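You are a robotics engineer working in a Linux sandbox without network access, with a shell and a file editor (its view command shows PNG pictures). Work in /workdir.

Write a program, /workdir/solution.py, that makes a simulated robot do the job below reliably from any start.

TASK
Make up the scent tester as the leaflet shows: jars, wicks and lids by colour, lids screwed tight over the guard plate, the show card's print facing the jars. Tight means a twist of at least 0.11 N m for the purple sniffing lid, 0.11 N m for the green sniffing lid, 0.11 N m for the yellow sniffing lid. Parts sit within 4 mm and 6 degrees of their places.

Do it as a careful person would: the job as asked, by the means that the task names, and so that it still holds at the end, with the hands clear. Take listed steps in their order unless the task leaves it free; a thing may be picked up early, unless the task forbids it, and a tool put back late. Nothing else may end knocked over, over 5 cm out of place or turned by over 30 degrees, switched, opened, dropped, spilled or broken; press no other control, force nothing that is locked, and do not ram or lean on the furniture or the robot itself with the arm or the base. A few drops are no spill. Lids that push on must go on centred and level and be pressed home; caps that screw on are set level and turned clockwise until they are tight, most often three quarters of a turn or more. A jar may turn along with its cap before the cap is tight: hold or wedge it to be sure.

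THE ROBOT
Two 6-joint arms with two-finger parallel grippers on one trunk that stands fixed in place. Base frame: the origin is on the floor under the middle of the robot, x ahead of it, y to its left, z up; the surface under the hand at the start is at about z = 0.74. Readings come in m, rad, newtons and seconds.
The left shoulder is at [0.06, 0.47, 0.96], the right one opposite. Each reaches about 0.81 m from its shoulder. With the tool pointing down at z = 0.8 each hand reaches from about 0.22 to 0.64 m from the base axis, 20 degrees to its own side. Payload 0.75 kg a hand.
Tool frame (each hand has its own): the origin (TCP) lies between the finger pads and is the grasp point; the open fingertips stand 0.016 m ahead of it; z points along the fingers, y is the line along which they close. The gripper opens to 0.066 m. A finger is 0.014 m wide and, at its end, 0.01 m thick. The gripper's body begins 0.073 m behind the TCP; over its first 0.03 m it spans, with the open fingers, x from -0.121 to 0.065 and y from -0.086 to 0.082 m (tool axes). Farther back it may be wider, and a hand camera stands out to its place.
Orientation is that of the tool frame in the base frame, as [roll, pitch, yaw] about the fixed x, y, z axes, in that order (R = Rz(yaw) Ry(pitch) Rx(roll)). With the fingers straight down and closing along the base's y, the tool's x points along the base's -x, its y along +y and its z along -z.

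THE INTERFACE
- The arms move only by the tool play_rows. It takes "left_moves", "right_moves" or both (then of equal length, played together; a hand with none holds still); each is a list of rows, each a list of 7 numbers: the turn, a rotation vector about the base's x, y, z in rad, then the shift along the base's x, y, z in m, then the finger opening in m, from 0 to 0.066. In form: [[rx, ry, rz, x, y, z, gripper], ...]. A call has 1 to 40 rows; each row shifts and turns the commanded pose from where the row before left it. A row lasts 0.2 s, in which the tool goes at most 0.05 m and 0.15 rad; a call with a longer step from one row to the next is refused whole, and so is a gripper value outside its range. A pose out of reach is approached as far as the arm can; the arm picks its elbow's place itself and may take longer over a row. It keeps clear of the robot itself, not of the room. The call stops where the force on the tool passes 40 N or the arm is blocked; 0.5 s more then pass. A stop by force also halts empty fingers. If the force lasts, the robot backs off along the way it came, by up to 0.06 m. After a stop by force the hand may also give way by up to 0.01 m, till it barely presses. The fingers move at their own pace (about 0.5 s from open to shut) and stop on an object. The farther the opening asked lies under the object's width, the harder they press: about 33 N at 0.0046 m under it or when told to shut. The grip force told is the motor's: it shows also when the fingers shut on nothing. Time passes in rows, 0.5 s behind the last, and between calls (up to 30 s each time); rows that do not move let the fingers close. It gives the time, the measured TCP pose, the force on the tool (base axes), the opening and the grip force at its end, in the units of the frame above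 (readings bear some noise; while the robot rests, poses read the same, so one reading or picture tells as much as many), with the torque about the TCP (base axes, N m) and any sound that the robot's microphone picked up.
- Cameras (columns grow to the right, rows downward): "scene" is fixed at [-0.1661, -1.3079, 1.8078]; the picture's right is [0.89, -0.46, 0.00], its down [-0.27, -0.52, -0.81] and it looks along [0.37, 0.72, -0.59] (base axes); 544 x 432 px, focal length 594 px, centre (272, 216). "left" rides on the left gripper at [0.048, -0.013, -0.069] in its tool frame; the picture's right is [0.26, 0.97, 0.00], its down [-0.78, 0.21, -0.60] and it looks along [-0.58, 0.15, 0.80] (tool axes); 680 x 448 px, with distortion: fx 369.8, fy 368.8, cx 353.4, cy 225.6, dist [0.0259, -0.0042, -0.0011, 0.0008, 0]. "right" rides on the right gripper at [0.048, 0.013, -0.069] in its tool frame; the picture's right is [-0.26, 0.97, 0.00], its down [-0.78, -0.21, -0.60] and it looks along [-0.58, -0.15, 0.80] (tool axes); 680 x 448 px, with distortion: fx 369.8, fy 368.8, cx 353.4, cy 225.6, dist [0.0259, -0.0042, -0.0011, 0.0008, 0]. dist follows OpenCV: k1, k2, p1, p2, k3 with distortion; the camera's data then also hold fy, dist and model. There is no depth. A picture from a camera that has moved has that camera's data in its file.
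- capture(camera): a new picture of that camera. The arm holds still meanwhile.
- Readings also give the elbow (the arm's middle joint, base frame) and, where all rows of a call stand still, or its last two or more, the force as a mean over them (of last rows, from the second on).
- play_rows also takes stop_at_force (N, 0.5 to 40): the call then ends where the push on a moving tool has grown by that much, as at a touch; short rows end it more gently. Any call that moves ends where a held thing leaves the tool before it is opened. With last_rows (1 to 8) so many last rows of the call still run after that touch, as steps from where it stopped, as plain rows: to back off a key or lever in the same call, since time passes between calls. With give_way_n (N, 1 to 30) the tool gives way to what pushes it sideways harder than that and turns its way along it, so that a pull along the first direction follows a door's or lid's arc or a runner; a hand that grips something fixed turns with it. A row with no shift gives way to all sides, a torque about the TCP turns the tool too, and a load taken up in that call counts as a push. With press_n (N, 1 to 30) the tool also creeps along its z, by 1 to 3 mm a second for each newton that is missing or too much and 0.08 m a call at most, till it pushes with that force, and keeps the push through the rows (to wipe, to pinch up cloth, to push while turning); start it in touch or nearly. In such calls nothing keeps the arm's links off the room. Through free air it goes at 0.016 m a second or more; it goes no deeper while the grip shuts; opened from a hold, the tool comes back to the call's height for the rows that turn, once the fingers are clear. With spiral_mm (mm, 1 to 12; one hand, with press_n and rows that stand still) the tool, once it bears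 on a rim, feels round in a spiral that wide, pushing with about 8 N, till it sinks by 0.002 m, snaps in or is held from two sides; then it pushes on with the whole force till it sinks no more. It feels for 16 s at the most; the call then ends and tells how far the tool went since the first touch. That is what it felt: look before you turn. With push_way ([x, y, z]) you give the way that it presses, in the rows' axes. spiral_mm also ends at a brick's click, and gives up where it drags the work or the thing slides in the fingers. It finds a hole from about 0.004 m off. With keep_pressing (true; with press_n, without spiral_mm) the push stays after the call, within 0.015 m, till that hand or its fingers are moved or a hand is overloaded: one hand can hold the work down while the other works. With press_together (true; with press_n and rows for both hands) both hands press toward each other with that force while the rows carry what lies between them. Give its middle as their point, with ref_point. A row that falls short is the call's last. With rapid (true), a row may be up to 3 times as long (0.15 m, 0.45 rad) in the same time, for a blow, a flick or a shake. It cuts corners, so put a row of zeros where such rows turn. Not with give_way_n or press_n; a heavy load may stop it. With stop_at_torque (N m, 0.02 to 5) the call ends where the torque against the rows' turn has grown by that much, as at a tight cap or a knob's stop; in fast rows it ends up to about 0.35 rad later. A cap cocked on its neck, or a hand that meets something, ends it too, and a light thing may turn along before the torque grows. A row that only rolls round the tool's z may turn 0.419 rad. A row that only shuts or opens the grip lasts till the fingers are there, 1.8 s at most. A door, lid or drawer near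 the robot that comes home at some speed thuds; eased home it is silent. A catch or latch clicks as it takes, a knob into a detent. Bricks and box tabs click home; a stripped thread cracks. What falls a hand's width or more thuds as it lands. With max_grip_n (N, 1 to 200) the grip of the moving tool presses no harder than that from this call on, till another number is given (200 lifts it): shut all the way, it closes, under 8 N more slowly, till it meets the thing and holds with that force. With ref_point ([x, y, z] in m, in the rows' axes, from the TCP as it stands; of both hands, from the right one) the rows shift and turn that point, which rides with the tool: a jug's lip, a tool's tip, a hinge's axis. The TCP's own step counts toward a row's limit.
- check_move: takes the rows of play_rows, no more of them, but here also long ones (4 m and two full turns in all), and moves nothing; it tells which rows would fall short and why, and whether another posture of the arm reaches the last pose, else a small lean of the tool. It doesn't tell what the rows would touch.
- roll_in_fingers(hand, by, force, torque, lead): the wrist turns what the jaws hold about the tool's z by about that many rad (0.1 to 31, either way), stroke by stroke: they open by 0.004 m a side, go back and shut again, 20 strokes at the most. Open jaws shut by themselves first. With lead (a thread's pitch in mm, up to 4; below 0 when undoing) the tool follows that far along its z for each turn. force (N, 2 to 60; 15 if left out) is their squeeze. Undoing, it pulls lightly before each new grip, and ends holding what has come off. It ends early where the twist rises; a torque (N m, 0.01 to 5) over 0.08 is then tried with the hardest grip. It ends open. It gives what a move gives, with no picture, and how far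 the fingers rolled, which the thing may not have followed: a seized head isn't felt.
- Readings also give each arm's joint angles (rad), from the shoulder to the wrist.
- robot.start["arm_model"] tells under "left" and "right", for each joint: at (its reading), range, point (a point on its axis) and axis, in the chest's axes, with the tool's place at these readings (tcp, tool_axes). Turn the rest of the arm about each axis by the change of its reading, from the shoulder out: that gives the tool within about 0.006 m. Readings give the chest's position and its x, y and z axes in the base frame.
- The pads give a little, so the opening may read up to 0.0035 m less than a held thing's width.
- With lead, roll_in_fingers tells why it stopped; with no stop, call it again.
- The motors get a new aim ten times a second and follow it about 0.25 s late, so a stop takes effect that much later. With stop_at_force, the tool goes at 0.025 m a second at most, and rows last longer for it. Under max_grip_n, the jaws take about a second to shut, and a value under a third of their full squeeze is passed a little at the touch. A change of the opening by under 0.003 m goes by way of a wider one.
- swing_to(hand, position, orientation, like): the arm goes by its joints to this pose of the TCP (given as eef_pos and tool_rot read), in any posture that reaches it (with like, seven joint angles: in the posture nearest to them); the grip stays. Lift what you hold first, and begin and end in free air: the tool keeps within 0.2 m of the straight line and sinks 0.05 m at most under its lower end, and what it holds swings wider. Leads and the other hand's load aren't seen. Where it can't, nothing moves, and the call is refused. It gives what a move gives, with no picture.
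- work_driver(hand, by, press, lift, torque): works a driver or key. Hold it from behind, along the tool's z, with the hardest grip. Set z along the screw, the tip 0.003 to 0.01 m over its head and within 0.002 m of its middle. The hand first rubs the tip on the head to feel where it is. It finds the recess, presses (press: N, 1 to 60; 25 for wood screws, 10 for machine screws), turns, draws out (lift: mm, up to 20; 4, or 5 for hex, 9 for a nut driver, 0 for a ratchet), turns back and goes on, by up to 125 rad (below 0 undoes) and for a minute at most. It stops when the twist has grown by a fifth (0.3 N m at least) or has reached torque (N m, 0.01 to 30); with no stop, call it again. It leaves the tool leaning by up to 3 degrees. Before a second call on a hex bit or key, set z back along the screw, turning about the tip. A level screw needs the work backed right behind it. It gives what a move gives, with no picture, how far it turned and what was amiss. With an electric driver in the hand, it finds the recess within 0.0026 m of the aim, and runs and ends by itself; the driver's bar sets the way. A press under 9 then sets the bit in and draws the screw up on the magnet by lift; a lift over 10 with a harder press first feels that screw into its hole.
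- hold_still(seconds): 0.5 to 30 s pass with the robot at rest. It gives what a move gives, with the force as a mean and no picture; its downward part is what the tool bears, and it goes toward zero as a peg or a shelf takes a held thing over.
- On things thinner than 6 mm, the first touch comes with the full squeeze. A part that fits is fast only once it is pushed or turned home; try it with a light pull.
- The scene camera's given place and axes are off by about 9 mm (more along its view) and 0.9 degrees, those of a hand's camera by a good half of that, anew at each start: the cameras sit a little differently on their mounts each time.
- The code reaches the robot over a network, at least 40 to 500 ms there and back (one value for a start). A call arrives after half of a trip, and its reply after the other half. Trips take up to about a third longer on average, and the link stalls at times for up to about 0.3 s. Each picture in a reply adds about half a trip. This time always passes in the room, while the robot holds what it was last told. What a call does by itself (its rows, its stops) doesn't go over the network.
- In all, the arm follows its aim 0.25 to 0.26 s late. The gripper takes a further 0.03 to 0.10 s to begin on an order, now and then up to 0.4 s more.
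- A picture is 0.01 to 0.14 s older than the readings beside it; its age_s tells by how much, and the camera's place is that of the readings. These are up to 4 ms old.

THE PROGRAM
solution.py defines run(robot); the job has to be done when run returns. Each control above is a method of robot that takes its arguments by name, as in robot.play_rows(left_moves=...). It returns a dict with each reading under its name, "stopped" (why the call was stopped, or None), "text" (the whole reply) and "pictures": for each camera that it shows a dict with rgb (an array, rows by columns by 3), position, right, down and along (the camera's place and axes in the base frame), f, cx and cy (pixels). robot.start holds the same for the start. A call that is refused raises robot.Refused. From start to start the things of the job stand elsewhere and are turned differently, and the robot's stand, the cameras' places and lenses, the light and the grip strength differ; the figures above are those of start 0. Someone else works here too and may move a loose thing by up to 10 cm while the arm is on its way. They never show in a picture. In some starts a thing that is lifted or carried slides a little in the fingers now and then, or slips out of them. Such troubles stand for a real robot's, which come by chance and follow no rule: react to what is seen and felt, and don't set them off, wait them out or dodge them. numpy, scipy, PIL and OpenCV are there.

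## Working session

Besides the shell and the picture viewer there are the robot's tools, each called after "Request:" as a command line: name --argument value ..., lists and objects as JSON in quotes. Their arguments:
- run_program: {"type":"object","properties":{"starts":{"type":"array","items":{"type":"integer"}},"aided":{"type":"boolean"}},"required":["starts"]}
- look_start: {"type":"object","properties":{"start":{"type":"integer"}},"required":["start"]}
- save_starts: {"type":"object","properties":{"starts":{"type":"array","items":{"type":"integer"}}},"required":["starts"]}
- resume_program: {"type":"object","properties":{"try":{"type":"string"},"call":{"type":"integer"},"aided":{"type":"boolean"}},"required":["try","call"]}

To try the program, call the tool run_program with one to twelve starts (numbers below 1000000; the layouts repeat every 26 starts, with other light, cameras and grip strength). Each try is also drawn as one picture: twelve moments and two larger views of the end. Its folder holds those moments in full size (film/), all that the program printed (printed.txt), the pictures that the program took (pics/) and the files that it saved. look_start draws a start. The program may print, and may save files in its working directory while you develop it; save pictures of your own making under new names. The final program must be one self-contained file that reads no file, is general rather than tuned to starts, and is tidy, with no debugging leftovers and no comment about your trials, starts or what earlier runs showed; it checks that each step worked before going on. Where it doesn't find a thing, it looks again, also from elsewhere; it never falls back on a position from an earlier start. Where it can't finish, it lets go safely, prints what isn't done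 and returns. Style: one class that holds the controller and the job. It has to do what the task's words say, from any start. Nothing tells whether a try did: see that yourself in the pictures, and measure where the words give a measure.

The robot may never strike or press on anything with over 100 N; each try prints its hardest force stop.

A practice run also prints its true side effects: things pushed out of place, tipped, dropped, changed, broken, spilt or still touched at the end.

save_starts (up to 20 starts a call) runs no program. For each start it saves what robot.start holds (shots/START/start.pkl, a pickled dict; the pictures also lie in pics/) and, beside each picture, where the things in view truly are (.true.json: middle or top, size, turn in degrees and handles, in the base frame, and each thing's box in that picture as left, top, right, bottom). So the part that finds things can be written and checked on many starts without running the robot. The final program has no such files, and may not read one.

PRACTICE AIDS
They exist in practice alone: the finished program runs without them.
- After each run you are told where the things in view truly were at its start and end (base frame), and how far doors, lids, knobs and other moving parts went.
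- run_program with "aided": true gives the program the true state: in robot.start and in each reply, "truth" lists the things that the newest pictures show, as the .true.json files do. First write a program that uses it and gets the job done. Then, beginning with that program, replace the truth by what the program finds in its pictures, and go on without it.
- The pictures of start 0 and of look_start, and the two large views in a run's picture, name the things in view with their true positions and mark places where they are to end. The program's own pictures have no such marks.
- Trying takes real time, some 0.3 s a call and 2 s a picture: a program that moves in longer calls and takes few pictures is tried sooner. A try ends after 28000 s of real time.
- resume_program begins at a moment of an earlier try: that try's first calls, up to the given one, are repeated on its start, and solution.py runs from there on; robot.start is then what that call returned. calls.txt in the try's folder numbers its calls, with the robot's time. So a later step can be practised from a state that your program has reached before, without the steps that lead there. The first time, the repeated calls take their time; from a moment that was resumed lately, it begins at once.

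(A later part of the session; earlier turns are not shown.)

```bash
cd /workdir; sed -n 210,520p solution.py
```

```text
SLOT_Y, SLOT_FLOOR = 58, 12
JAR_SHOULDER, JAR_TOP, JAR_BORE = 43, 60.8, 11.4
RIM = POCKET_FLOOR + JAR_TOP
THREAD_START, THREAD_END, THREAD_PITCH = 66.7, 61, 2.8
CARD_HALF_WIDTH, CARD_IN_HOLDER = 80, 6
ROUND = 24      # the symmetry that stands for a round thing


def ring(half_x, half_y, z, corner=0.0, middle=(0, 0)):
    """Counter-clockwise corners of a rounded rectangle."""
    arc = np.linspace(0, np.pi / 2, 8 if corner > 5 else 3 if corner else 1)
    points = [(middle[0] + sx * (half_x - corner) + corner * np.cos(a + k * np.pi / 2),
               middle[1] + sy * (half_y - corner) + corner * np.sin(a + k * np.pi / 2), z)
              for k, (sx, sy) in enumerate([(1, 1), (-1, 1), (-1, -1), (1, -1)]) for a in arc]
    return np.array(points) * MM


def block(half_x, half_y, low, high, corner=0.0, bevel=0.0, place=np.eye(4)):
    """An upright rounded box or cylinder, with its corners and bounding planes."""
    inner = max(corner - bevel, 0.0)
    corners = apply(place, np.vstack([ring(half_x, half_y, z, corner) for z in (low + bevel, high - bevel)]
                                     + [ring(half_x - bevel, half_y - bevel, z, inner) for z in (low, high)]))
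    corners = np.unique(corners.round(7), axis=0)
    hull = ConvexHull(corners)
    return Record(corners=corners, hull=hull, planes=np.unique(hull.equations.round(5), axis=0), corner=corner * MM,
                  frame=inv(place @ shift(z=(low + high) / 2 * MM)),
                  half=np.array([half_x, half_y, (high - low) / 2]) * MM)


def edge(start, end, inward, front, back, colour, piece=0):
    """Samples of an edge that shows to an eye before the plane front and behind the plane back.

    Its colour, or else the brighter side, lies inward."""
    length = norm(end - start)
    count = int(length / 0.003) + 1 if length > 0.0015 else 0
    return [(start + (end - start) * (k + 0.5) / count, (end - start) / length, inward, front, back, colour, piece)
            for k in range(count)]


def outline(pieces, colour):
    """Edges of convex pieces; each shows while it lies on its piece's silhouette."""
    samples = []
    for index, piece in enumerate(pieces):
        hull = piece.hull
        for face, (corners, neighbours) in enumerate(zip(hull.simplices, hull.neighbors)):
            for k, other in enumerate(neighbours):
                front, back = hull.equations[[face, other], :3]
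                if front @ back < 0.9999:
                    samples += edge(*hull.points[np.delete(corners, k)], -front - back, front, back, colour, index)
    return samples


def border(points, colour, inside=True, slopes=(-9, 9), piece=0):
    """Edges of a level ring; each shows while the eye lies outward of it by a slope within slopes."""
    samples = []
    for start, end in zip(points, np.roll(points, -1, 0)):
        outward = np.cross(end - start, UP) / max(norm(end - start), 1e-9)
        samples += edge(start, end, -outward if inside else outward,
                        outward - slopes[0] * UP, outward - slopes[1] * UP, colour, piece)
    return samples


def probes(colour, weight, xs, ys, zs):
    """Points that should (weight above 0) or should not show a colour."""
    return colour, weight, np.stack(grid(xs, ys, zs), -1) * MM


def filling(pieces, colour):
    """Probes just under the surface of a plainly coloured thing."""
    points = []
    for piece in pieces:
        half, corner = piece.half / MM - 2, max(piece.corner / MM - 2, 0)
        points += [apply(inv(piece.frame), ring(*half[:2], z, corner)[::4 if corner > 5 else 1])
                   for z in (-half[2], 0, half[2])]
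    return [(colour, 1.0, np.vstack(points))]


def shape(pieces, edges=(), fill=(), symmetry=1, cell=8, face=None):
    """symmetry: how many turns about z look alike; cell: the step of a coarse search; face: the side to look at."""
    names = ("point", "tangent", "inward", "front", "back", "colour", "piece")
    edges = Record(**{name: np.array(column) for name, column in zip(names, zip(*edges))})
    corners = np.vstack([piece.corners for piece in pieces])
    return Record(pieces=pieces, edges=edges, fill=fill, symmetry=symmetry, cell=cell * MM, face=face, corners=corners,
                  alike=turn("z", np.arange(symmetry) * 2 * np.pi / symmetry))


def base_shape():
    """A slab with the card's slot toward +y, three pockets, and a coloured label before each pocket."""
    rim = ring(99, 65, BASE_TOP)
    edges = border(rim, "pale", slopes=(-9, 0)) + border(ring(98.5, 64.5, BASE_TOP), "bright", slopes=(0.3, 9))
    edges += border(ring(82, 3.05, BASE_TOP, middle=(0, SLOT_Y)), "bright", False, (0.9, 9))
    edges += border(ring(81, 2, 26.4, middle=(0, SLOT_Y)), "bright", False, (-9, 0.3))
    fill = [probes("pale", 1.5, (-90, -33, 33, 90), (-35, 5, 45), [BASE_TOP]),
            probes("pale", -0.4, (-70, 0, 70), (-95, 95), [14]), probes("pale", -0.4, (-125, 125), (-40, 0, 40), [14])]
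    for colour, x in POCKET_X.items():
        middle = (x, POCKET_Y)
        edges += border(ring(27, 9, BASE_TOP, middle=(x, -53)), colour)
        edges += border(ring(22.5, 22.5, BASE_TOP, middle=middle), "bright", False, (1.2, 9))
        edges += border(ring(20.6, 20.6, 25.8, middle=middle), "bright", False, (0.05, 0.6))
        edges += border(ring(20.6, 20.6, 25.8, middle=middle), "bright", False, (-9, -0.25))
        edges += border(ring(20.6, 20.6, POCKET_FLOOR, middle=middle), "bright", True, (-2, -0.25))
        fill.append(probes(colour, 1.0, (x - 21, x - 7, x + 7, x + 21), (-57, -49), [BASE_TOP]))
    return shape([block(99, 65, 0, BASE_TOP)], edges, fill)


def jar_shape(colour):
    pieces = [block(20, 20, 0, JAR_SHOULDER, 1.6, 0.5), block(14.7, 14.7, JAR_SHOULDER, JAR_TOP, 14.7, 0.3)]
    bore = border(ring(JAR_BORE, JAR_BORE, JAR_TOP, JAR_BORE), "plain", False, piece=1)
    return shape(pieces, outline(pieces, colour) + bore, filling(pieces, colour), 4, 7)


def round_shape(colour, radius, height, bevel):
    pieces = [block(radius, radius, 0, height, radius, bevel)]
    return shape(pieces, outline(pieces, colour), filling(pieces, colour), ROUND, 4)


def plate_shape():
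    """A bar with a hole for each jar's neck."""
    edges = border(ring(95, 24.5, 14), "plain")
    for x in POCKET_X.values():
        edges += border(ring(16, 16, 14, 16, (x, 0)), "plain", False)
    fill = [probes("grey", 1.0, (-89, -42, -24, 24, 42, 89), (-18, 0, 18), [14]),
            probes("grey", -0.5, (-70, -62, -4, 4, 62, 70), (-4, 4), [14]),
            probes("grey", -0.3, (-80, -40, 0, 40, 80), (-32, 32), [14]),
            probes("grey", -0.2, (-103, 103), (-12, 12), [14])]
    return shape([block(95, 24.5, 0, 14)], edges, fill, 2, face=UP)


def card_shape():
    """The print faces -y; the back is blank and the rim is white."""
    ahead = np.array([0, -1.0, 0])
    front = np.array([(-80, -1.5, 110), (-80, -1.5, 0), (80, -1.5, 0), (80, -1.5, 110), (-80, -1.5, 110)]) * MM
    back = front - 3 * MM * ahead
    edges = edge(*front[3:], -ahead, UP, ahead, "bright") + edge(*back[3:], ahead, UP, -UP, "bright")
    for corners, normal, colour in ((front, ahead, "teal"), (back[:4], -ahead, "blank")):
        for start, end in zip(corners, corners[1:]):
            edges += edge(start, end, np.cross(ahead, end - start), normal, -normal, colour)
    fill = [probes("teal", 1.0, (-75, -40, 0, 40, 75), [0], (25, 50, 105)),
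            probes("teal", -0.3, (-87, 87), [0], (30, 65, 100)), probes("teal", -0.3, (-60, 0, 60), [0], (10, 117))]
    return shape([block(80, 1.5, 0, 110)], edges, fill, face=ahead)


def leaflet_shape():
    """A board that leans back, toward +y, from its foot."""
    lean = turn("x", -30 * DEG)
    along = (-205, -195, -180, -100, 0, 100, 180, 195, 205)
    colour, weight, face = probes("pale", 1.0, along, [0], (8, 16, 26))
    fill = [(colour, weight, apply(lean, face)), probes("table", 1.0, along, (-6, -14), [0]),
            probes("table", 0.3, (-218, 218), (-6, 3), [0])]
    pieces = [block(210, 1.5, 0, 305, place=lean)]
    return shape(pieces, outline(pieces, "plain"), fill)


def neighbour_shape():
    """The room that the next work place takes up, toward +y: its goods and its own leaflet."""
    return shape([block(300, 200, 0, 65, place=shift(y=0.2)),
                  block(1.5, 200, 0, 305, place=shift(0.18, 0.25) @ turn("y", 30 * DEG))])


# Cuts through a finger: z, half width, inner and outer face beyond half the opening.
FINGER = [(17, 6, 0.3, 2.7), (-41, 22, 5, 24), (-47, 28, 5, 24.5), (-52, 30, 6, 25), (-72, 24, 7, 25)]
# Boxes of the gripper's body as x, y and z ranges: rail, camera, spare camera, its stalk, wrist.
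BODY = [(-38, 30, -78, 78, -108, -72), (28, 65, -26, 26, -96, -68), (-121, -76, -33, 33, -138, -94),
        (-76, -25, -20, 20, -138, -112), (-34, 30, -36, 36, -225, -108)]


def finger_corners(opening):
    cuts = [[np.array([(sx * width, side * (opening / 2 / MM + y), z) for sx in (-1, 1) for y in faces]) * MM
             for z, width, *faces in FINGER] for side in (-1, 1)]
    return [np.vstack(pair) for finger in cuts for pair in zip(finger, finger[1:])]


def body_corners():
    return [np.stack(grid(box[0:2], box[2:4], box[4:6]), -1) * MM for box in BODY]


@lru_cache(maxsize=None)
def hand_points(opening):
    """Points all over the hand, each with the room that it needs beyond its own place."""
    cuts = [[np.interp(-z, [-cut[0] for cut in FINGER], column) for column in zip(*FINGER)]
            for z in (17, 8, -3, -15, -28, -41, -52, -70)]
    points = [(sx * width, side * (opening / 2 / MM + y), z, max(0, -z / 20))
              for z, width, *faces in cuts for y in faces for sx in (-1, 0, 1) for side in (-1, 1)]
    for box in BODY:
        axes = [np.linspace(low, high, int((high - low) / 26) + 2) for low, high in zip(box[::2], box[1::2])]
        points += list(zip(*grid(*axes, [6])))
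    return np.array(points) * MM


def clearance(points, pose, pieces):
    """Distance of points from a thing, below 0 inside it."""
    distance = np.inf
    for piece in pieces:
        local = abs(apply(piece.frame @ inv(pose), points)) - piece.half
        flat = local[..., :2] + piece.corner
        side = norm(np.maximum(flat, 0), axis=-1) + np.minimum(flat.max(-1), 0) - piece.corner
        outside = np.hypot(np.maximum(side, 0), np.maximum(local[..., 2], 0))
        distance = np.minimum(distance, outside + np.minimum(np.maximum(side, local[..., 2]), 0))
    return distance


def pierces(eye, points, piece, limit, margin):
    """Which rays from the eye, followed up to limit times the way to their points, pass within a margin of a piece."""
    start = piece.planes[:, :3] @ eye + piece.planes[:, 3] - margin
    closing = (eye - points) @ piece.planes[:, :3].T
    cut = start / np.where(abs(closing) < 1e-9, 1e-9, closing)
    enter = np.where(closing > -1e-9, cut, 0).max(1)
    return np.maximum(enter, 0) < np.where(closing <= -1e-9, cut, limit).min(1, initial=limit)


# ---------------------------------------------------------------- the things and the ways to hold them

PINCH = 11 * MM     # how far ahead of the TCP the pads bear
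TILTS = np.r_[np.arange(-30, 53, 7.5), 57] * DEG


def grasps(form, z, width, opening, xs=(0,), y=0, azimuths=(0,), skews=(0,), lying=False,
           cost=0.0, easy_skew=5, easy_x=60):
    """Tool poses, in a thing's frame, that pinch it at a place from above, as it stands or as it lies on its side.

    Grasps of one family are the same but for the thing's symmetry, or for a skew of the fingers
    that the thing gives in to when it is lifted."""
    copy, x, azimuth, tilt, skew = grid(range(form.symmetry), xs, azimuths, TILTS, skews)
    lift = 3 * abs(np.sin(tilt)) + (opening / 2 - 4) * abs(np.sin(skew * DEG)) * (1 if z < 12 else 0.6 * lying)
    place = form.alike[copy] @ shift(x * MM, y * MM, z * MM) @ turn("y", -np.pi / 2 * lying) @ shift(z=lift * MM)
    hand = pointing_down(azimuth * DEG, tilt) @ shift(z=-PINCH)
    room = clearance(apply(place @ hand, np.vstack(body_corners()) * (1, 0, 1)), np.eye(4), form.pieces).min(1)
    cost = cost + (tilt / 0.55) ** 2 + (x / easy_x) ** 2 + (skew / easy_skew) ** 2
    return dict(pick=place @ turn("x", skew * DEG) @ hand, held=place @ hand,
                family=np.c_[x, 0 * x + y, 0 * x + z, azimuth, tilt], square=skew == 0,
                cost=np.where(room > 3 * MM, cost, np.inf),
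                width=np.full(len(x), width * MM), opening=np.full(len(x), opening * MM))


def grasp_table(form, holds):
    """All grasps of a thing, by columns. members has a row for each family, with its grasps that aren't skewed."""
    sets = [grasps(form, **hold) for hold in holds]
    table = Record(**{key: np.concatenate([one[key] for one in sets]) for key in sets[0]})
    table.family = np.unique(table.family, axis=0, return_inverse=True)[1].ravel()
    squares = np.flatnonzero(table.square)
    table.members = squares[np.argsort(table.family[squares], kind="stable")].reshape(-1, form.symmetry)
    return table


def toppled(radius, height):
    """How a thing of this size lies on its side."""
    return shift(z=radius * MM) @ turn("y", np.pi / 2) @ shift(z=-height / 2 * MM)


def make_thing(name, colour, form, holds=(), home=(0, 0, 0), meets=0, let_go=None, slant=5.5, rests=(np.eye(4),)):
    """What is known of a thing beforehand, and room for what is found out about it.

    home: where a part ends on the base; meets, let_go: its height as it first touches there, and as it is let go;
    slant: the degrees by which it may sit askew; rests: the ways in which it may lie on the table."""
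    let_go = let_go or home[2]
    return Record(
        name=name, kind=name.split()[-1], colour=colour, shape=form, rests=rests, slant=slant * DEG,
        grasps=grasp_table(form, holds) if holds else None,
        home=shift(*np.array(home) * MM), drop=(let_go - home[2]) * MM, guide=(meets - let_go) * MM,
        pose=None,          # where it is
        seat=None,          # its pose on the base, once it rides on that
        origin=None,        # where it was taken from
        missed_at=None,     # where it was expected and not found
        tried=[],           # tool poses with which it couldn't be taken up
        misses=0,           # tries at its place with the present hold
        turned=0.0,         # how far a lid has been screwed on
        tight=False)


def make_things():
    """All things by name; the parts stand in the order of the leaflet."""
    things = [make_thing("base", "pale", base_shape()), make_thing("leaflet", "pale", leaflet_shape()),
              make_thing("holder", "wood", shape([block(90, 30, 0, 6), block(86, 9, 6, 24)])),
              make_thing("trunk", None, shape([block(160, 750, 0, 130)]))]
    things[-1].pose = shift(z=TABLE)
    things += [make_thing(hand + " neighbour", None, neighbour_shape()) for hand in HANDS]

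    holds = [dict(z=29, width=40, opening=54),
             dict(z=52, width=29.4, opening=46, azimuths=range(0, 90, 15), cost=2.5),
             dict(z=27, width=40, opening=62, azimuths=(0, 180), skews=range(-30, 31, 10), lying=True,
                  cost=3.0, easy_skew=15)]
    things += [make_thing(colour + " jar", colour, jar_shape(colour), holds, (x, POCKET_Y, POCKET_FLOOR), BASE_TOP,
                          slant=4, rests=(np.eye(4), toppled(20, JAR_TOP))) for colour, x in POCKET_X.items()]

    holds = [dict(z=37, width=19, opening=36),
             dict(z=24, width=19, opening=27, xs=[-3], azimuths=(0, 180), lying=True, cost=3.0)]
    things += [make_thing(colour + " wick", colour, round_shape(colour, 9.5, 42.4, 1), holds, (x, POCKET_Y, 27.2),
                          RIM, RIM - 27, slant=20, rests=(np.eye(4), toppled(9.5, 42.4)))
               for colour, x in POCKET_X.items()]

    holds = [dict(z=9.5, width=49, opening=64, xs=range(-45, 46, 15)),
             dict(z=9, width=8.5, opening=19, xs=(-66, 0, 66), y=20.2, azimuths=(0, 180), skews=range(-30, 1, 5),
                  cost=1.0, easy_skew=25)]
    things.append(make_thing("plate", "grey", plate_shape(), holds, (0, POCKET_Y, 45), RIM - 9.6))

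    holds = [dict(z=9.5, width=39, opening=54)]
    things += [make_thing(colour + " lid", colour, round_shape(colour, 19.3, 15.8, 0.3), holds,
                          (x, POCKET_Y, THREAD_END), RIM + 1, THREAD_START) for colour, x in POCKET_X.items()]

    holds = [dict(z=91, width=3, opening=24, xs=range(-66, 67, 11), azimuths=(0, 180), skews=range(-12, 13, 3),
                  easy_x=28)]
    things.append(make_thing("card", "teal", card_shape(), holds, (0, SLOT_Y, SLOT_FLOOR), BASE_TOP,
                             rests=[shift(z=CARD_IN_HOLDER * MM)]))
    return {thing.name: thing for thing in things}


# ---------------------------------------------------------------- pictures

# Hue range, saturation range and the width in pixels of print or glare that is closed over.
PALETTE = {"purple": (235, 300, 0.22, 1, 7), "green": (80, 145, 0.2, 1, 7), "yellow": (38, 65, 0.42, 1, 7),
           "teal": (148, 205, 0.14, 1, 13), "table": (15, 42, 0.17, 0.42, 1),
```

```bash
cd /workdir; cat dev/src/d_arms.py; cat dev/src/e_seeing.py
```

```text
class ScentTester:
    """The controller of the two arms and the job that they do. A hitch in any step raises RuntimeError."""

    def __init__(self, robot):
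        self.robot = robot
        self.reply = robot.start
        self.things = make_things()
        self.parts = [thing for thing in self.things.values() if thing.grasps]
        self.base = self.things["base"]
        self.calibrated, self.calibrations = False, 0
        self.unsurveyed = True              # something may stand where it isn't known to be
        self.shaken = False                 # a hitch has yet to be recovered from
        self.patience = 0                   # the hitches that the present step may still meet
        self.table_top = np.empty((0, 2))   # points at which the table has been seen
        self.arms = {}
        for hand in HANDS:
            tool = read_tool(robot.start, hand)
            joints = inverse(hand, inv(shoulder(hand)) @ tool)
            mount = inv(tool) @ read_camera(robot.start["pictures"][hand])
            self.arms[hand] = Record(
                joints=joints, opening=OPEN, given_mount=mount,                                     # as read
                aim=joints, bias=np.zeros(6), width=OPEN,                                           # as commanded
                mount=mount, root=shoulder(hand), offsets=np.zeros(6), white=np.full(3, 170.0),     # as calibrated
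                held=None, grip=None, gripped=0.0)      # the held thing, its pose in the tool and its width

    # ------------------------------------------------------------ moving

    def anchor(self, hand):
        """Commands an arm to stay where it is, so that its aim is known; tells whether the robot took that."""
        joints = self.arms[hand].joints
        aim = joints - lags(joints)[0]
        pose = shoulder(hand) @ forward(hand, aim)
        orientation = Rotation.from_matrix(pose[:3, :3]).as_euler("xyz")
        try:
            self.note(self.robot.swing_to(hand=hand, position=pose[:3, 3].tolist(), orientation=orientation.tolist(),
                                          like=list(self.reply[hand + "_joint angles"])))
        except self.robot.Refused:
            return False
        self.arms[hand].aim, self.arms[hand].bias = aim, np.zeros(6)
        return True

    def tool(self, hand, joints=None):
        """Where the tool truly is at these joint readings."""
        arm = self.arms[hand]
        return arm.root @ forward(hand, (arm.joints if joints is None else joints) + arm.offsets)

    def joints_for(self, hand, pose):
        arm = self.arms[hand]
        return inverse(hand, inv(arm.root) @ pose) - arm.offsets

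    def note(self, reply):
        """Takes in the readings of a reply."""
        self.reply = reply
        for hand, arm in self.arms.items():
            arm.joints = inverse(hand, inv(shoulder(hand)) @ read_tool(reply, hand))
            arm.opening = reply[hand + "_opening"]
            if arm.held:
                arm.held.pose = self.tool(hand) @ arm.grip

    def play(self, hand, aims, rest=2, **options):
        """Commands a row of joint aims."""
        arm = self.arms[hand]
        poses = forward(hand, np.array([arm.aim, *aims]))
        rows = []
        for step in difference(poses[1:], poses[:-1]) if len(aims) else []:
            count = int(max(norm(step[:3]) / 0.145, norm(step[3:]) / 0.048)) + 1
            rows += [[*(step / count).tolist(), arm.width]] * count
        rows += [[0.0] * 6 + [arm.width]] * rest
        for first in range(0, len(rows), 40):
            self.note(self.robot.play_rows(**{hand + "_moves": rows[first:first + 40]}, **options))
            if self.reply["stopped"]:
                reason, arm.aim = self.reply["stopped"], arm.joints - lags(arm.joints)[0]
                self.anchor(hand)
                raise RuntimeError(f"the {hand} arm was stopped: {reason}")
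        if len(aims):
            arm.aim = aims[-1]
        if self.has_lost_hold(hand):
            raise RuntimeError(f"the {arm.held.name} has slipped from the fingers")

    def has_lost_hold(self, hand):
        arm = self.arms[hand]
        return arm.held is not None and arm.opening < arm.gripped - min(0.008, arm.gripped / 2)

    def follow(self, hand, waypoints, pace=0.04, free=True):
        """Moves through joint waypoints, aiming past each by the joints' friction.

        In free air, a share of the error that is left is taken as a bias of the commanded pose."""
        arm = self.arms[hand]
        aims, last = [], arm.joints
        sag, play = lags(last)
        lead = np.clip((arm.aim + sag - last) / play, -1, 1) * (0.5, 0.7, 0.5, 0.5, 0.5, 0.5)
        for joints in limited(hand, np.array(waypoints), -0.06):
            change = joints - last
            lead = np.where(abs(change) > 1e-4, np.tanh(change / JOINT_EASE), lead)
            step = difference(*forward(hand, np.array([joints, last])))
            count = int(max(norm(step[3:]), 0.3 * norm(step[:3]), 0.2 * abs(change).max()) / pace) + 1
            for target in np.linspace(last, joints, count + 1)[1:]:
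                sag, play = lags(target)
                aims.append(target + lead * play - sag)
            last = joints
        self.play(hand, aims)
        error = difference(*forward(hand, np.array([arm.joints, last])))
        if norm(error[3:]) > 0.03:
            if not self.anchor(hand):
                self.relax(hand)
            raise RuntimeError(f"the {hand} arm doesn't follow its way")
        if free:
            bias = np.clip(arm.bias + 0.3 * error, -BIAS_LIMIT, BIAS_LIMIT)
            arm.aim, arm.bias = inverse(hand, stepped(forward(hand, arm.aim), bias - arm.bias)), bias

    def slopes(self, hand, joints, point):
        """How a point of the tool turns and shifts, in base axes, with each joint."""
        poses = self.tool(hand, joints + np.vstack([np.zeros(6), 1e-5 * np.eye(6)])) @ shift(*point)
        return difference(poses[1:], poses[0]).T / 1e-5

    def correction(self, hand, goal, point):
        """Joints that bring a point of the tool to its place at goal, sparing joints that need hardly move."""
        joints = self.arms[hand].joints
        scale = JOINT_STRIDE * max(1.0, abs(self.joints_for(hand, goal) - joints).max() / 0.01)
        free, change = np.ones(6, bool), np.zeros(6)
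        for sweep in range(5):
            error = difference(goal @ shift(*point), self.tool(hand, joints + change) @ shift(*point)) / LEEWAY
            slope = self.slopes(hand, joints + change, point) / LEEWAY[:, None] * free
            stiffness = slope.T @ slope + np.diag(scale ** -2.0)
            change = change + np.linalg.solve(stiffness, slope.T @ error - change / scale ** 2)
            if sweep in (2, 3):
                free &= abs(change) > JOINT_STILL
                change = change * free
        return joints + change

    def error(self, hand, goal, point=(0, 0, 0)):
        return difference(goal @ shift(*point), self.tool(hand) @ shift(*point))

    def settle(self, hand, goal, point, tolerance, height=2.5 * MM, tries=4):
        """Brings a point of the tool to its place at goal, by as many corrections as it takes."""
        for attempt in range(tries + 2):
            error = self.error(hand, goal, point)
            placed = norm(error[3:5]) < tolerance and abs(error[5]) < height
            aligned = norm(error[:2]) < 25 * tolerance and abs(error[2]) < 10 * tolerance
            if placed and aligned or attempt >= tries and norm(error[3:]) < 4 * MM or norm(error[3:]) > 0.05:
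                break
            self.follow(hand, [self.correction(hand, goal, point)], pace=0.015)
        if norm(self.error(hand, goal, point)[3:]) > 0.008:
            raise RuntimeError(f"the {hand} hand doesn't get to where it should")

    def slide(self, hand, goal, pace=0.012, free=True):
        """Moves the tool to goal on a straight line."""
        start = self.tool(hand)
        count = int(norm(goal[:3, 3] - start[:3, 3]) / 0.015) + 1
        steps = difference(goal, start) * np.linspace(0, 1, count + 1)[1:, None]
        self.follow(hand, self.joints_for(hand, stepped(start, steps)), pace, free)

    def relax(self, hand):
        """Takes back whatever push the arm's aim puts on the things that it touches."""
        arm = self.arms[hand]
        self.play(hand, [arm.joints - lags(arm.joints)[0]], rest=1)

    def fingers(self, hand, width, force=FULL_GRIP):
        self.arms[hand].width = width
        self.play(hand, [], rest=2 if force == FULL_GRIP else 5, max_grip_n=force)

    def shortfall(self, hand, way, points):
        """By how much a way through joint waypoints comes closer to things than it should, and than its ends do."""
        samples = np.vstack([np.linspace(a, b, int(abs(b - a).max() / 0.04) + 2) for a, b in zip(way, way[1:])])
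        gaps = self.gaps(self.tool(hand, samples), points, self.arms[hand].held, self.hand_cloud(OTHER[hand]))
        return norm((np.minimum(gaps[[0, -1]].min(0) - MM, 0.025) - gaps.min(0)).clip(0))

    def travel(self, hand, goal):
        """Moves through free air to a tool pose: over whatever is in the way, and around it where that won't do."""
        arm, points, options = self.arms[hand], self.moving_points(hand), []
        ends = np.array([arm.joints, limited(hand, self.joints_for(hand, goal), -0.01)])
        for height in (0, 0.85, 0.88, 0.92, 0.96, 1.0, 1.05)[3 * self.unsurveyed:]:
            rise = height - self.tool(hand, ends)[:, 2, 3]
            raised = limited(hand, self.joints_for(hand, shift(z=rise) @ self.tool(hand, ends)), 0.03)
            way = np.array([ends[0], *np.where(rise[:, None] > 0.005, raised, ends), ends[1]])
            options.append((self.shortfall(hand, way, points), way))
            if options[-1][0] == 0:
                break
        shortfall, way = min(options, key=lambda option: option[0])
        for bend in np.random.default_rng(0).normal(size=(300, 2, 6)) * np.resize((0.05, 0.12, 0.25), (300, 1, 1)):
            if shortfall < 0.005:
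                break
            bent = np.array([way[0], *np.clip(way[1:3] + bend, JOINT_LOW, JOINT_HIGH), way[3]])
            trial = self.shortfall(hand, bent, points)
            if trial < shortfall - 0.5 * MM:
                shortfall, way = trial, bent
        corners = [joints for joints, end in zip(way[1:3], ends) if (joints != end).any()]
        self.follow(hand, np.repeat([*corners, ends[1]], 2, 0), pace=0.03 if arm.held else 0.04)

    def park(self, hand):
        if norm(self.error(hand, parking(hand))[3:]) > 0.05:
            self.travel(hand, parking(hand))

    def is_parked(self, hand):
        return not self.arms[hand].held and norm(self.error(hand, parking(hand))[3:]) < 0.05

    # ------------------------------------------------------------ seeing

    def look(self, hand):
        """A picture by a hand's camera, with its colours sorted and the robot masked out."""
        picture = self.robot.capture(camera=hand)["pictures"][hand]
        view = Record(hand=hand, raw=picture["rgb"], joints=self.arms[hand].joints, distortion=picture["dist"],
                      focal=np.array([picture["f"], picture["fy"]]),
                      centre=np.array([picture["cx"], picture["cy"]]) - 0.5)
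        self.develop(view)
        return view

    def develop(self, view):
        """Adds to a view its camera's pose, its balanced colours and the mask of what the hands leave open."""
        arm = self.arms[view.hand]
        tool = self.tool(view.hand, view.joints)
        view.camera = tool @ arm.mount
        view.rgb = view.raw * (170 / arm.white).astype(np.float32)
        view.maps = colour_maps(view.rgb)
        solids = [(tool, corners) for corners in finger_corners(arm.opening)]
        other = OTHER[view.hand]
        solids += [(self.tool(other), corners) for corners in finger_corners(self.arms[other].opening) + body_corners()]
        hidden = silhouette(view, solids, 6)
        if not self.calibrated:
            dark = cv2.morphologyEx((view.raw.max(2) < 42).astype(np.uint8), cv2.MORPH_OPEN, np.ones((9, 9)))
            hidden |= cv2.dilate(dark, np.ones((11, 11))) > 0
        view.open = np.pad(~hidden[4:-4, 4:-4], 4).astype(np.float32)

    def others(self, ignored):
        return [thing for thing in self.things.values() if thing.pose is not None and thing is not ignored]

    def bystanders(self, thing):
        return [other for other in self.others(thing) if other.colour]

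    def holder_of(self, thing):
        return next((hand for hand, arm in self.arms.items() if arm.held is thing), None)

    def loose_parts(self):
        return [part for part in self.parts if part.pose is not None and part.seat is None and not self.holder_of(part)]

    def visible_edges(self, thing, pose, view):
        """Indices of the edge samples that the view should show, and which of them lie before their own colour."""
        edges = thing.shape.edges
        eye = (inv(pose) @ view.camera)[:3, 3]
        sight = eye - edges.point
        index = np.flatnonzero(((sight * edges.front).sum(1) > 0) & ((sight * edges.back).sum(1) < 0))
        index = index[sample(view.open, pixels_of(view, pose, edges.point[index])) > 0.9]
        sight = sight[index] / norm(sight[index], axis=1, keepdims=True)
        across = np.cross(sight, edges.tangent[index])
        inward = np.sign((across * edges.inward[index]).sum(1, keepdims=True))
        across *= inward / (norm(across, axis=1, keepdims=True) + 1e-9)
        beside = edges.point[index] - 1.5 * MM * across
        hidden, faint = np.zeros((2, len(index)), bool)
        for other in [thing] + self.bystanders(thing):
            local = np.eye(4) if other is thing else inv(other.pose) @ pose
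            start, points = apply(local, [eye])[0], apply(local, beside)
            alike, solid = np.isin(edges.colour[index], (other.colour, "blank")), np.ones(len(index), bool)
            margin = 2.5 * MM if thing is self.base and other.kind in ("plate", "card") else -0.3 * MM
            if other.kind == "jar" and thing.kind == "wick":
                inner = apply(local, edges.point[index])
                mouth = inner + (start - inner) * (JAR_TOP * MM - inner[:, 2:]) / (start[2] - inner[:, 2:])
                solid = norm(mouth[:, :2], axis=1) > (JAR_BORE - 0.5) * MM
            for number, piece in enumerate(other.shape.pieces):
                middle = piece.corners.mean(0) - start
                near = norm(np.cross(sight @ local[:3, :3].T, middle), axis=1) < norm(piece.half) + 0.004
                near &= (edges.piece[index] != number) if other is thing else True
                for flags, rows, limit in ((hidden, near & solid, 1 - 2.5 * MM / norm(eye)),
                                           (hidden if other is thing else faint, near & alike, 9.0)):
                    if rows.any():
                        flags[rows] |= pierces(start, points[rows], piece, limit, margin)
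        return index[~hidden], faint[~hidden]
< truncated lines 269-306 >
...e=pivot @ motion(step) @ inner, share=met / max(expected, met), met=met, expected=expected)

    def evidence(self, thing, view, colour):
        """+1 where the view shows the colour, -1 where it doesn't, 0 where other things or the robot explain it."""
        shown = view.maps[colour] > 0
        unknown = np.zeros_like(shown)
        for other in self.bystanders(thing):
            if thing is self.base and other.seat is not None:
                continue
            covered = silhouette(view, [(other.pose, piece.corners) for piece in other.shape.pieces], 2)
            alike = other.colour == colour or {other.colour, colour} == {"pale", "grey"} or other.kind == "leaflet"
            unknown |= covered if alike else covered & ~shown
            if other.kind == "base" and colour in COLOURS:
                unknown |= silhouette(view, [(other.pose, ring(28, 10, BASE_TOP, middle=(POCKET_X[colour], -53)))], 2)
        return cv2.blur(np.where(unknown, 0, np.where(shown, 1, -1)).astype(np.float32) * view.open, (3, 3))

    def candidates(self, thing, views, rest, low, high, count=3):
        """Likely poses of a thing that stands as rest says, with x, y and yaw between low and high."""
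        form = thing.shape
        jars = [part for part in self.parts if thing is self.base and part.kind == "jar" and part.seat is not None]
        full = form.fill + [(colour, weight, apply(jar.seat, points))
                            for jar in jars for colour, weight, points in jar.shape.fill]
        maps = [{colour: self.evidence(thing, view, colour) for colour, _, _ in form.fill} for view in views]

        def score(places, fill):
            poses, total = shift(places[:, 0], places[:, 1], TABLE) @ turn("z", places[:, 2]) @ rest, 0.0
            for view, shown in zip(views, maps):
                merit = sum(weight * sample(shown[colour], pixels_of(view, poses, points)).mean(1)
                            for colour, weight, points in fill)
                if form.face is not None:
                    merit *= ((view.camera[:3, 3] - poses[:, :3, 3]) * (poses[:, :3, :3] @ form.face)).sum(1) > 0
                total += merit
            return total

        span, radius = high[2] - low[2], max(norm(piece.half) for piece in form.pieces)
        yaws = low[2] + np.linspace(0, span, int(span * radius / 0.014) + 1, endpoint=False)
        x, y = grid(np.arange(low[0], high[0], form.cell), np.arange(low[1], high[1], form.cell))
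        colour, _, points = form.fill[0]
        square = np.stack(grid((-0.6, 0.6), (-0.6, 0.6), [0]), -1) * (0.04 if thing.kind == "plate" else form.cell)
        heart = apply(rest, points).mean(0) * UP + square
        glimpsed = sum(sample(shown[colour], pixels_of(view, shift(x, y, TABLE), heart)).max(1) > 0.5
                       for view, shown in zip(views, maps)) > 0
        if not np.any(glimpsed):
            return []
        places = np.array([np.c_[x[glimpsed], y[glimpsed], np.full(glimpsed.sum(), yaw)] for yaw in yaws])
        sparse = [(colour, weight, points[::1 + len(points) // 9]) for colour, weight, points in full]
        scores = np.concatenate([score(row, sparse) for row in places])
        places, results = places.reshape(-1, 3), []
        for _ in range(count + 2):
            place = places[scores.argmax()]
            turned = abs((places[:, 2] - place[2] + span / 2) % span - span / 2)
            scores[(norm(places[:, :2] - place[:2], axis=1) < 0.02) & (turned < 0.5)] = -np.inf
            for size in (0.6, 0.5, 0.3, 0.15):
                trials = place + np.stack(grid(*[(0, -size, size)] * 3), -1) * (form.cell, form.cell, span / len(yaws))
                merits = score(trials, full)
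                place = trials[merits.argmax()]
            if all(norm((place - other) * (1, 1, 0.05)) > 0.005 for _, other in results):
                results.append((merits.max(), place))
        return [shift(*place[:2], TABLE) @ turn("z", place[2]) @ rest
                for merit, place in sorted(results, key=lambda result: -result[0])[:count] if merit > 0.2]

    def put(self, thing, pose):
        """Notes where a thing is, and with it, whatever goes along."""
        thing.pose, hand = pose, self.holder_of(thing)
        if hand:
            self.arms[hand].grip = inv(self.tool(hand)) @ pose
        elif thing is self.base:
            for part in self.parts:
                if part.seat is not None:
                    part.pose = None if pose is None else pose @ part.seat
        elif thing.seat is not None:
            thing.seat = None if pose is None else inv(self.base.pose) @ pose
        elif thing.kind == "card" and pose is not None:
            self.things["holder"].pose = footing(pose, TABLE)

    def locate(self, thing, views, low=WORK_AREA[0], high=WORK_AREA[1]):
        """Seeks a thing on the table in these views; gives the share of its edges that was met."""
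        fits, holder, best = [], self.things["holder"].pose, None
        spread = IN_HOLDER if thing.kind == "card" else ON_TABLE
        for number, rest in enumerate(thing.rests):
            yaws = (0, 2 * np.pi / (1 if number else thing.shape.symmetry))
            for pose in self.candidates(thing, views, rest, (*low, yaws[0]), (*high, yaws[1])):
                self.put(thing, pose)
                fits.append(self.fit(thing, views, pose, spread))
            if fits and best_of(fits).share < 0.7:
                fits.append(self.fit(thing, views, best_of(fits).pose, spread, reaches=(28, 20, 14, 8, 4, 2.5, 2)))
            best = best_of(fits)
            if best and best.share > 0.7 and best.met > 20:
                break
        found = best is not None and best.share > (0.35 if len(views) > 1 else 0.7) and best.met > 20
        self.things["holder"].pose = holder
        self.put(thing, best.pose if found else None)
        self.unsurveyed |= not found
        return best.share if found else 0.0

    def locate_fallen(self, part, views, least):
        """Seeks a missing part at any height and slant: it may have come down on the base or on other parts."""
        home = self.goal(part) if part.kind == "lid" else self.base.pose @ part.home
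        fits, middle = [self.fit(part, views, home, RELEASED)], self.base.pose[:2, 3]
        for height, (number, rest) in product((0.005, 0.025, 0.05, 0.07), enumerate(part.rests)):
            reach = 0.35 if height < 0.01 else 0.14
            low, high = (*middle - reach, 0), (*middle + reach, 2 * np.pi / (1 if number else part.shape.symmetry))
            for pose in self.candidates(part, views, shift(z=height) @ rest, low, high, 2):
                fits.append(self.fit(part, views, pose, ANYHOW))
        best = self.fit(part, views, best_of(fits).pose, ANYHOW)
        if best.share > max(least, 0.55) and best.met > 40:
            part.pose, part.seat = best.pose, inv(self.base.pose) @ best.pose

    def locate_leaflet(self, views):
        """Finds the line of the leaflet's foot at the back of the table, and then its place along that line."""
        leaflet = self.things["leaflet"]
        poses = self.candidates(leaflet, views, np.eye(4), (0.6, -0.3, -1.8), (0.9, 0.2, -1.35), 5)
        best = line = best_of([self.fit(leaflet, views, pose, ON_TABLE) for pose in poses])
        for along in sorted(np.arange(-0.27, 0.28, 0.015), key=abs) if line else ():
            if best.share < 0.85:
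                fit = self.fit(leaflet, views, line.pose @ shift(along), ON_TABLE, reaches=(14, 6, 2.5))
                best = best_of([best, fit])
        leaflet.pose = best.pose if best and best.share > 0.35 else None

    def survey_poses(self, hand, attempt):
        """Tool poses from which a hand's camera covers its half of the table; each attempt has other ones."""
        side, mount = SIDE[hand], self.arms[hand].mount
        aside = about((0.45, 0, 0), turn("z", (0, 0.35, -0.35)[attempt]))
        for (x, y), azimuth, tilt in (((0.44, 0.06), -0.6, 0.1), ((0.43, 0.27), -0.1, -0.1), ((0.6, 0.1), -0.8, 0.15),
                                      ((0.6, 0.26), 0.5, 0.15)):
            yield aside @ aimed(mount, pointing_down(azimuth * side, tilt), (x, y * side - 0.04, TABLE), 0.38)

    def survey(self):
        """Looks over the table, from one place after another, till everything that stands on it is found."""
        leaflet = self.things["leaflet"]
        sought = [thing for kind in ("base", "card", "jar", "lid", "wick", "plate") for thing in self.things.values()
                  if thing.kind == kind and thing.seat is None and not self.holder_of(thing)]
        for attempt in range(3):
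            views = []
            for hand in HANDS:
                if not self.arms[hand].held:
                    self.park(OTHER[hand])
                    for pose in self.survey_poses(hand, attempt):
                        self.travel(hand, pose)
                        views.append(self.look(hand))
            for thing in sought:
                if thing.pose is not None and thing.seat is None:
                    fit = self.fit(thing, views, thing.pose, IN_HOLDER if thing.kind == "card" else ON_TABLE)
                    self.put(thing, fit.pose if fit.share > 0.35 or fit.expected < 20 else None)
            for thing in sought:
                share = self.locate(thing, views) if thing.pose is None else 1.0
                if share < 0.7 and thing.missed_at is not None and thing.grasps and self.base.pose is not None:
                    self.locate_fallen(thing, views, share)
                if leaflet.pose is None and thing.kind == "card":
                    self.locate_leaflet(views)
            if all(thing.pose is not None for thing in sought + [leaflet]):
                break
        self.unsurveyed = False
        for hand in HANDS:
            side, zone = SIDE[hand], self.things[hand + " neighbour"]
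            reaches = [(apply(part.pose, part.shape.corners)[:, 1] * side).max() + 0.05 for part in self.loose_parts()]
            reach = max(reaches + [0.3 if zone.pose is None else zone.pose[1, 3] * side])
            zone.pose = shift(0.55, reach * side, TABLE) @ np.diag([1, side, 1, 1])
        self.map_table(views)

    def map_table(self, views):
        """Notes points of this work place that lie well inside the table's edges."""
        right, left = (self.things[hand + " neighbour"].pose[1, 3] for hand in HANDS[::-1])
        cells = shift(np.arange(0.2, 0.8, 0.005)[:, None], np.arange(right, left, 0.005), TABLE)[..., :3, 3]
        bare = sum(sample(view.open * (view.maps["table"] > 0), pixels_of(view, np.eye(4), cells)) for view in views)
        inner = cv2.erode((bare > 0.9).astype(np.uint8), np.ones((9, 9)), borderValue=0) > 0
        self.table_top = np.vstack([self.table_top, cells[inner, :2]])

    def watch(self, view):
        """Makes sure that the loose parts close to the camera are still at their places."""
        for part in self.loose_parts():
            colour, _, points = part.shape.fill[0]
            pixels = pixels_of(view, part.pose, points)
            bare = sample(view.open * (view.maps[colour] == 0), pixels).mean()
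            if part.kind != "card" and bare > 0.7 and norm(part.pose[:3, 3] - view.camera[:3, 3]) < 0.3:
                if sample(self.evidence(part, view, colour), pixels).mean() < -0.7:
                    middle = part.pose[:2, 3]
                    self.locate(part, [view], middle - 0.13, middle + 0.13)
                    raise RuntimeError(f"the {part.name} isn't where it was")

    def sight(self, thing, view, spread=NEAR):
        """Measures a thing anew from close by, where it should be.

        A view that makes it out badly is passed over if it was missed and then found at this very place before."""
        is_base = thing is self.base
        if thing.shape.symmetry == ROUND and thing.pose[2, 2] > 0.9:
            spread = spread * (1, 1, 0.01, 1, 1, 1)
        start = footing(thing.pose, TABLE) if is_base else thing.pose
        fit = self.fit(thing, [view], start, spread)
        if fit.share < 0.75 and not self.holder_of(thing):
            nudges = ([(lean, 0, 0, 0, 0, 0) for lean in (-0.08, -0.04, 0.04, 0.08)] if thing.kind == "card"
                      else [(0, 0, 0, x, y, 0) for x, y in product((-3 * MM, 3 * MM), repeat=2)])
            fit = best_of([fit] + [self.fit(thing, [view], start, spread, nudge=nudge) for nudge in nudges])
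        if fit.share > (0.6 if is_base else 0.5) and fit.expected >= 8:
            self.put(thing, fit.pose)
            return
        confirmed = thing.missed_at is not None and norm(thing.missed_at - thing.pose[:2, 3]) < 6 * MM
        if fit.expected < (60 if is_base else 8) or confirmed and fit.share > 0.2:
            return
        if not self.holder_of(thing):
            thing.missed_at, thing.seat = thing.pose[:2, 3], None
            self.locate(thing, [] if thing.kind == "card" else [view], thing.missed_at - 0.13, thing.missed_at + 0.13)
            if is_base and thing.pose is None:
                self.put(thing, start)
        raise RuntimeError(f"the {thing.name} isn't where it was")

    def second_view(self, hand):
        """A picture by a hand that looks on, placed by the base that it shows."""
        view = self.look(hand)
        fit = self.fit(self.base, [view], self.base.pose, OTHER_EYE)
        if fit.share > 0.5:
            view.camera = self.base.pose @ inv(fit.pose) @ view.camera
        return view

    def measure_held(self, hand, views):
        """Finds how the held thing lies in the fingers. An onlooker's view may only move it along the pads."""
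        thing, pivot, fits = self.arms[hand].held, self.tool(hand) @ shift(z=PINCH), []
        for swing, x, z in [(0, 0, 0)] + list(product((0, -0.15, 0.15, -0.3, 0.3), (0, -0.005, 0.005), (0.002, 0.008))):
            start = pivot @ shift(x, 0, z) @ turn("y", swing) @ inv(pivot) @ thing.pose
            fits.append(self.fit(thing, views, start, IN_FINGERS, pivot))
            if fits[-1].share > 0.8 - 0.005 * len(fits):
                break
        best = best_of(fits)
        if best.share < 0.45:
            raise RuntimeError(f"the {thing.name} can't be made out in the fingers")
        taken = np.ones(6) if len(views) == 1 else np.array([0, 1, 0, 1, 0, 1])
        step = taken * as_step(inv(pivot) @ best.pose @ inv(thing.pose) @ pivot)
        self.put(thing, pivot @ motion(step) @ inv(pivot) @ thing.pose)

    def measure_across(self, hand, view):
        """Finds how the held thing lies across the fingers, which the hand's own camera tells best."""
        thing, pivot = self.arms[hand].held, self.tool(hand) @ shift(z=PINCH)
        best = best_of([self.fit(thing, [view], thing.pose, ACROSS_FINGERS, pivot, nudge=(0, 0, 0, 0, y * MM, 0))
                        for y in (0, -2, 2)])
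        if best.share < 0.45 and best.expected >= 8:
            raise RuntimeError(f"the {thing.name} can't be made out in the fingers")
        self.put(thing, best.pose)
```

```bash
cd /workdir/dev; cat > pm.py <<'E'
import sys,glob,cv2,numpy as np
run=sys.argv[1]; a,b=int(sys.argv[2]),int(sys.argv[3]); cols=int(sys.argv[4]) if len(sys.argv)>4 else 4
F=sorted(glob.glob('/workdir/runs/%s/pics/*.png'%run),key=lambda f:int(f.split('/')[-1].split('_')[0]))
F=[f for f in F if a<=int(f.split('/')[-1].split('_')[0])<=b]
w=1600//cols; ims=[]
for f in F:
    im=cv2.resize(cv2.imread(f),(w,w*448//680),interpolation=cv2.INTER_AREA); im=(255*(im/255)**.8).astype(np.uint8)
    cv2.putText(im,f.split('/')[-1][:-4],(4,16),0,.55,(0,255,255),2); ims.append(im)
ims+=[0*ims[0]]*(-len(ims)%cols)
cv2.imwrite('/tmp/o.png',np.vstack([np.hstack(ims[i:i+cols]) for i in range(0,len(ims),cols)])); print(len(F))
E
python3 pm.py 039_start1047 420 548
```

```text
26
```

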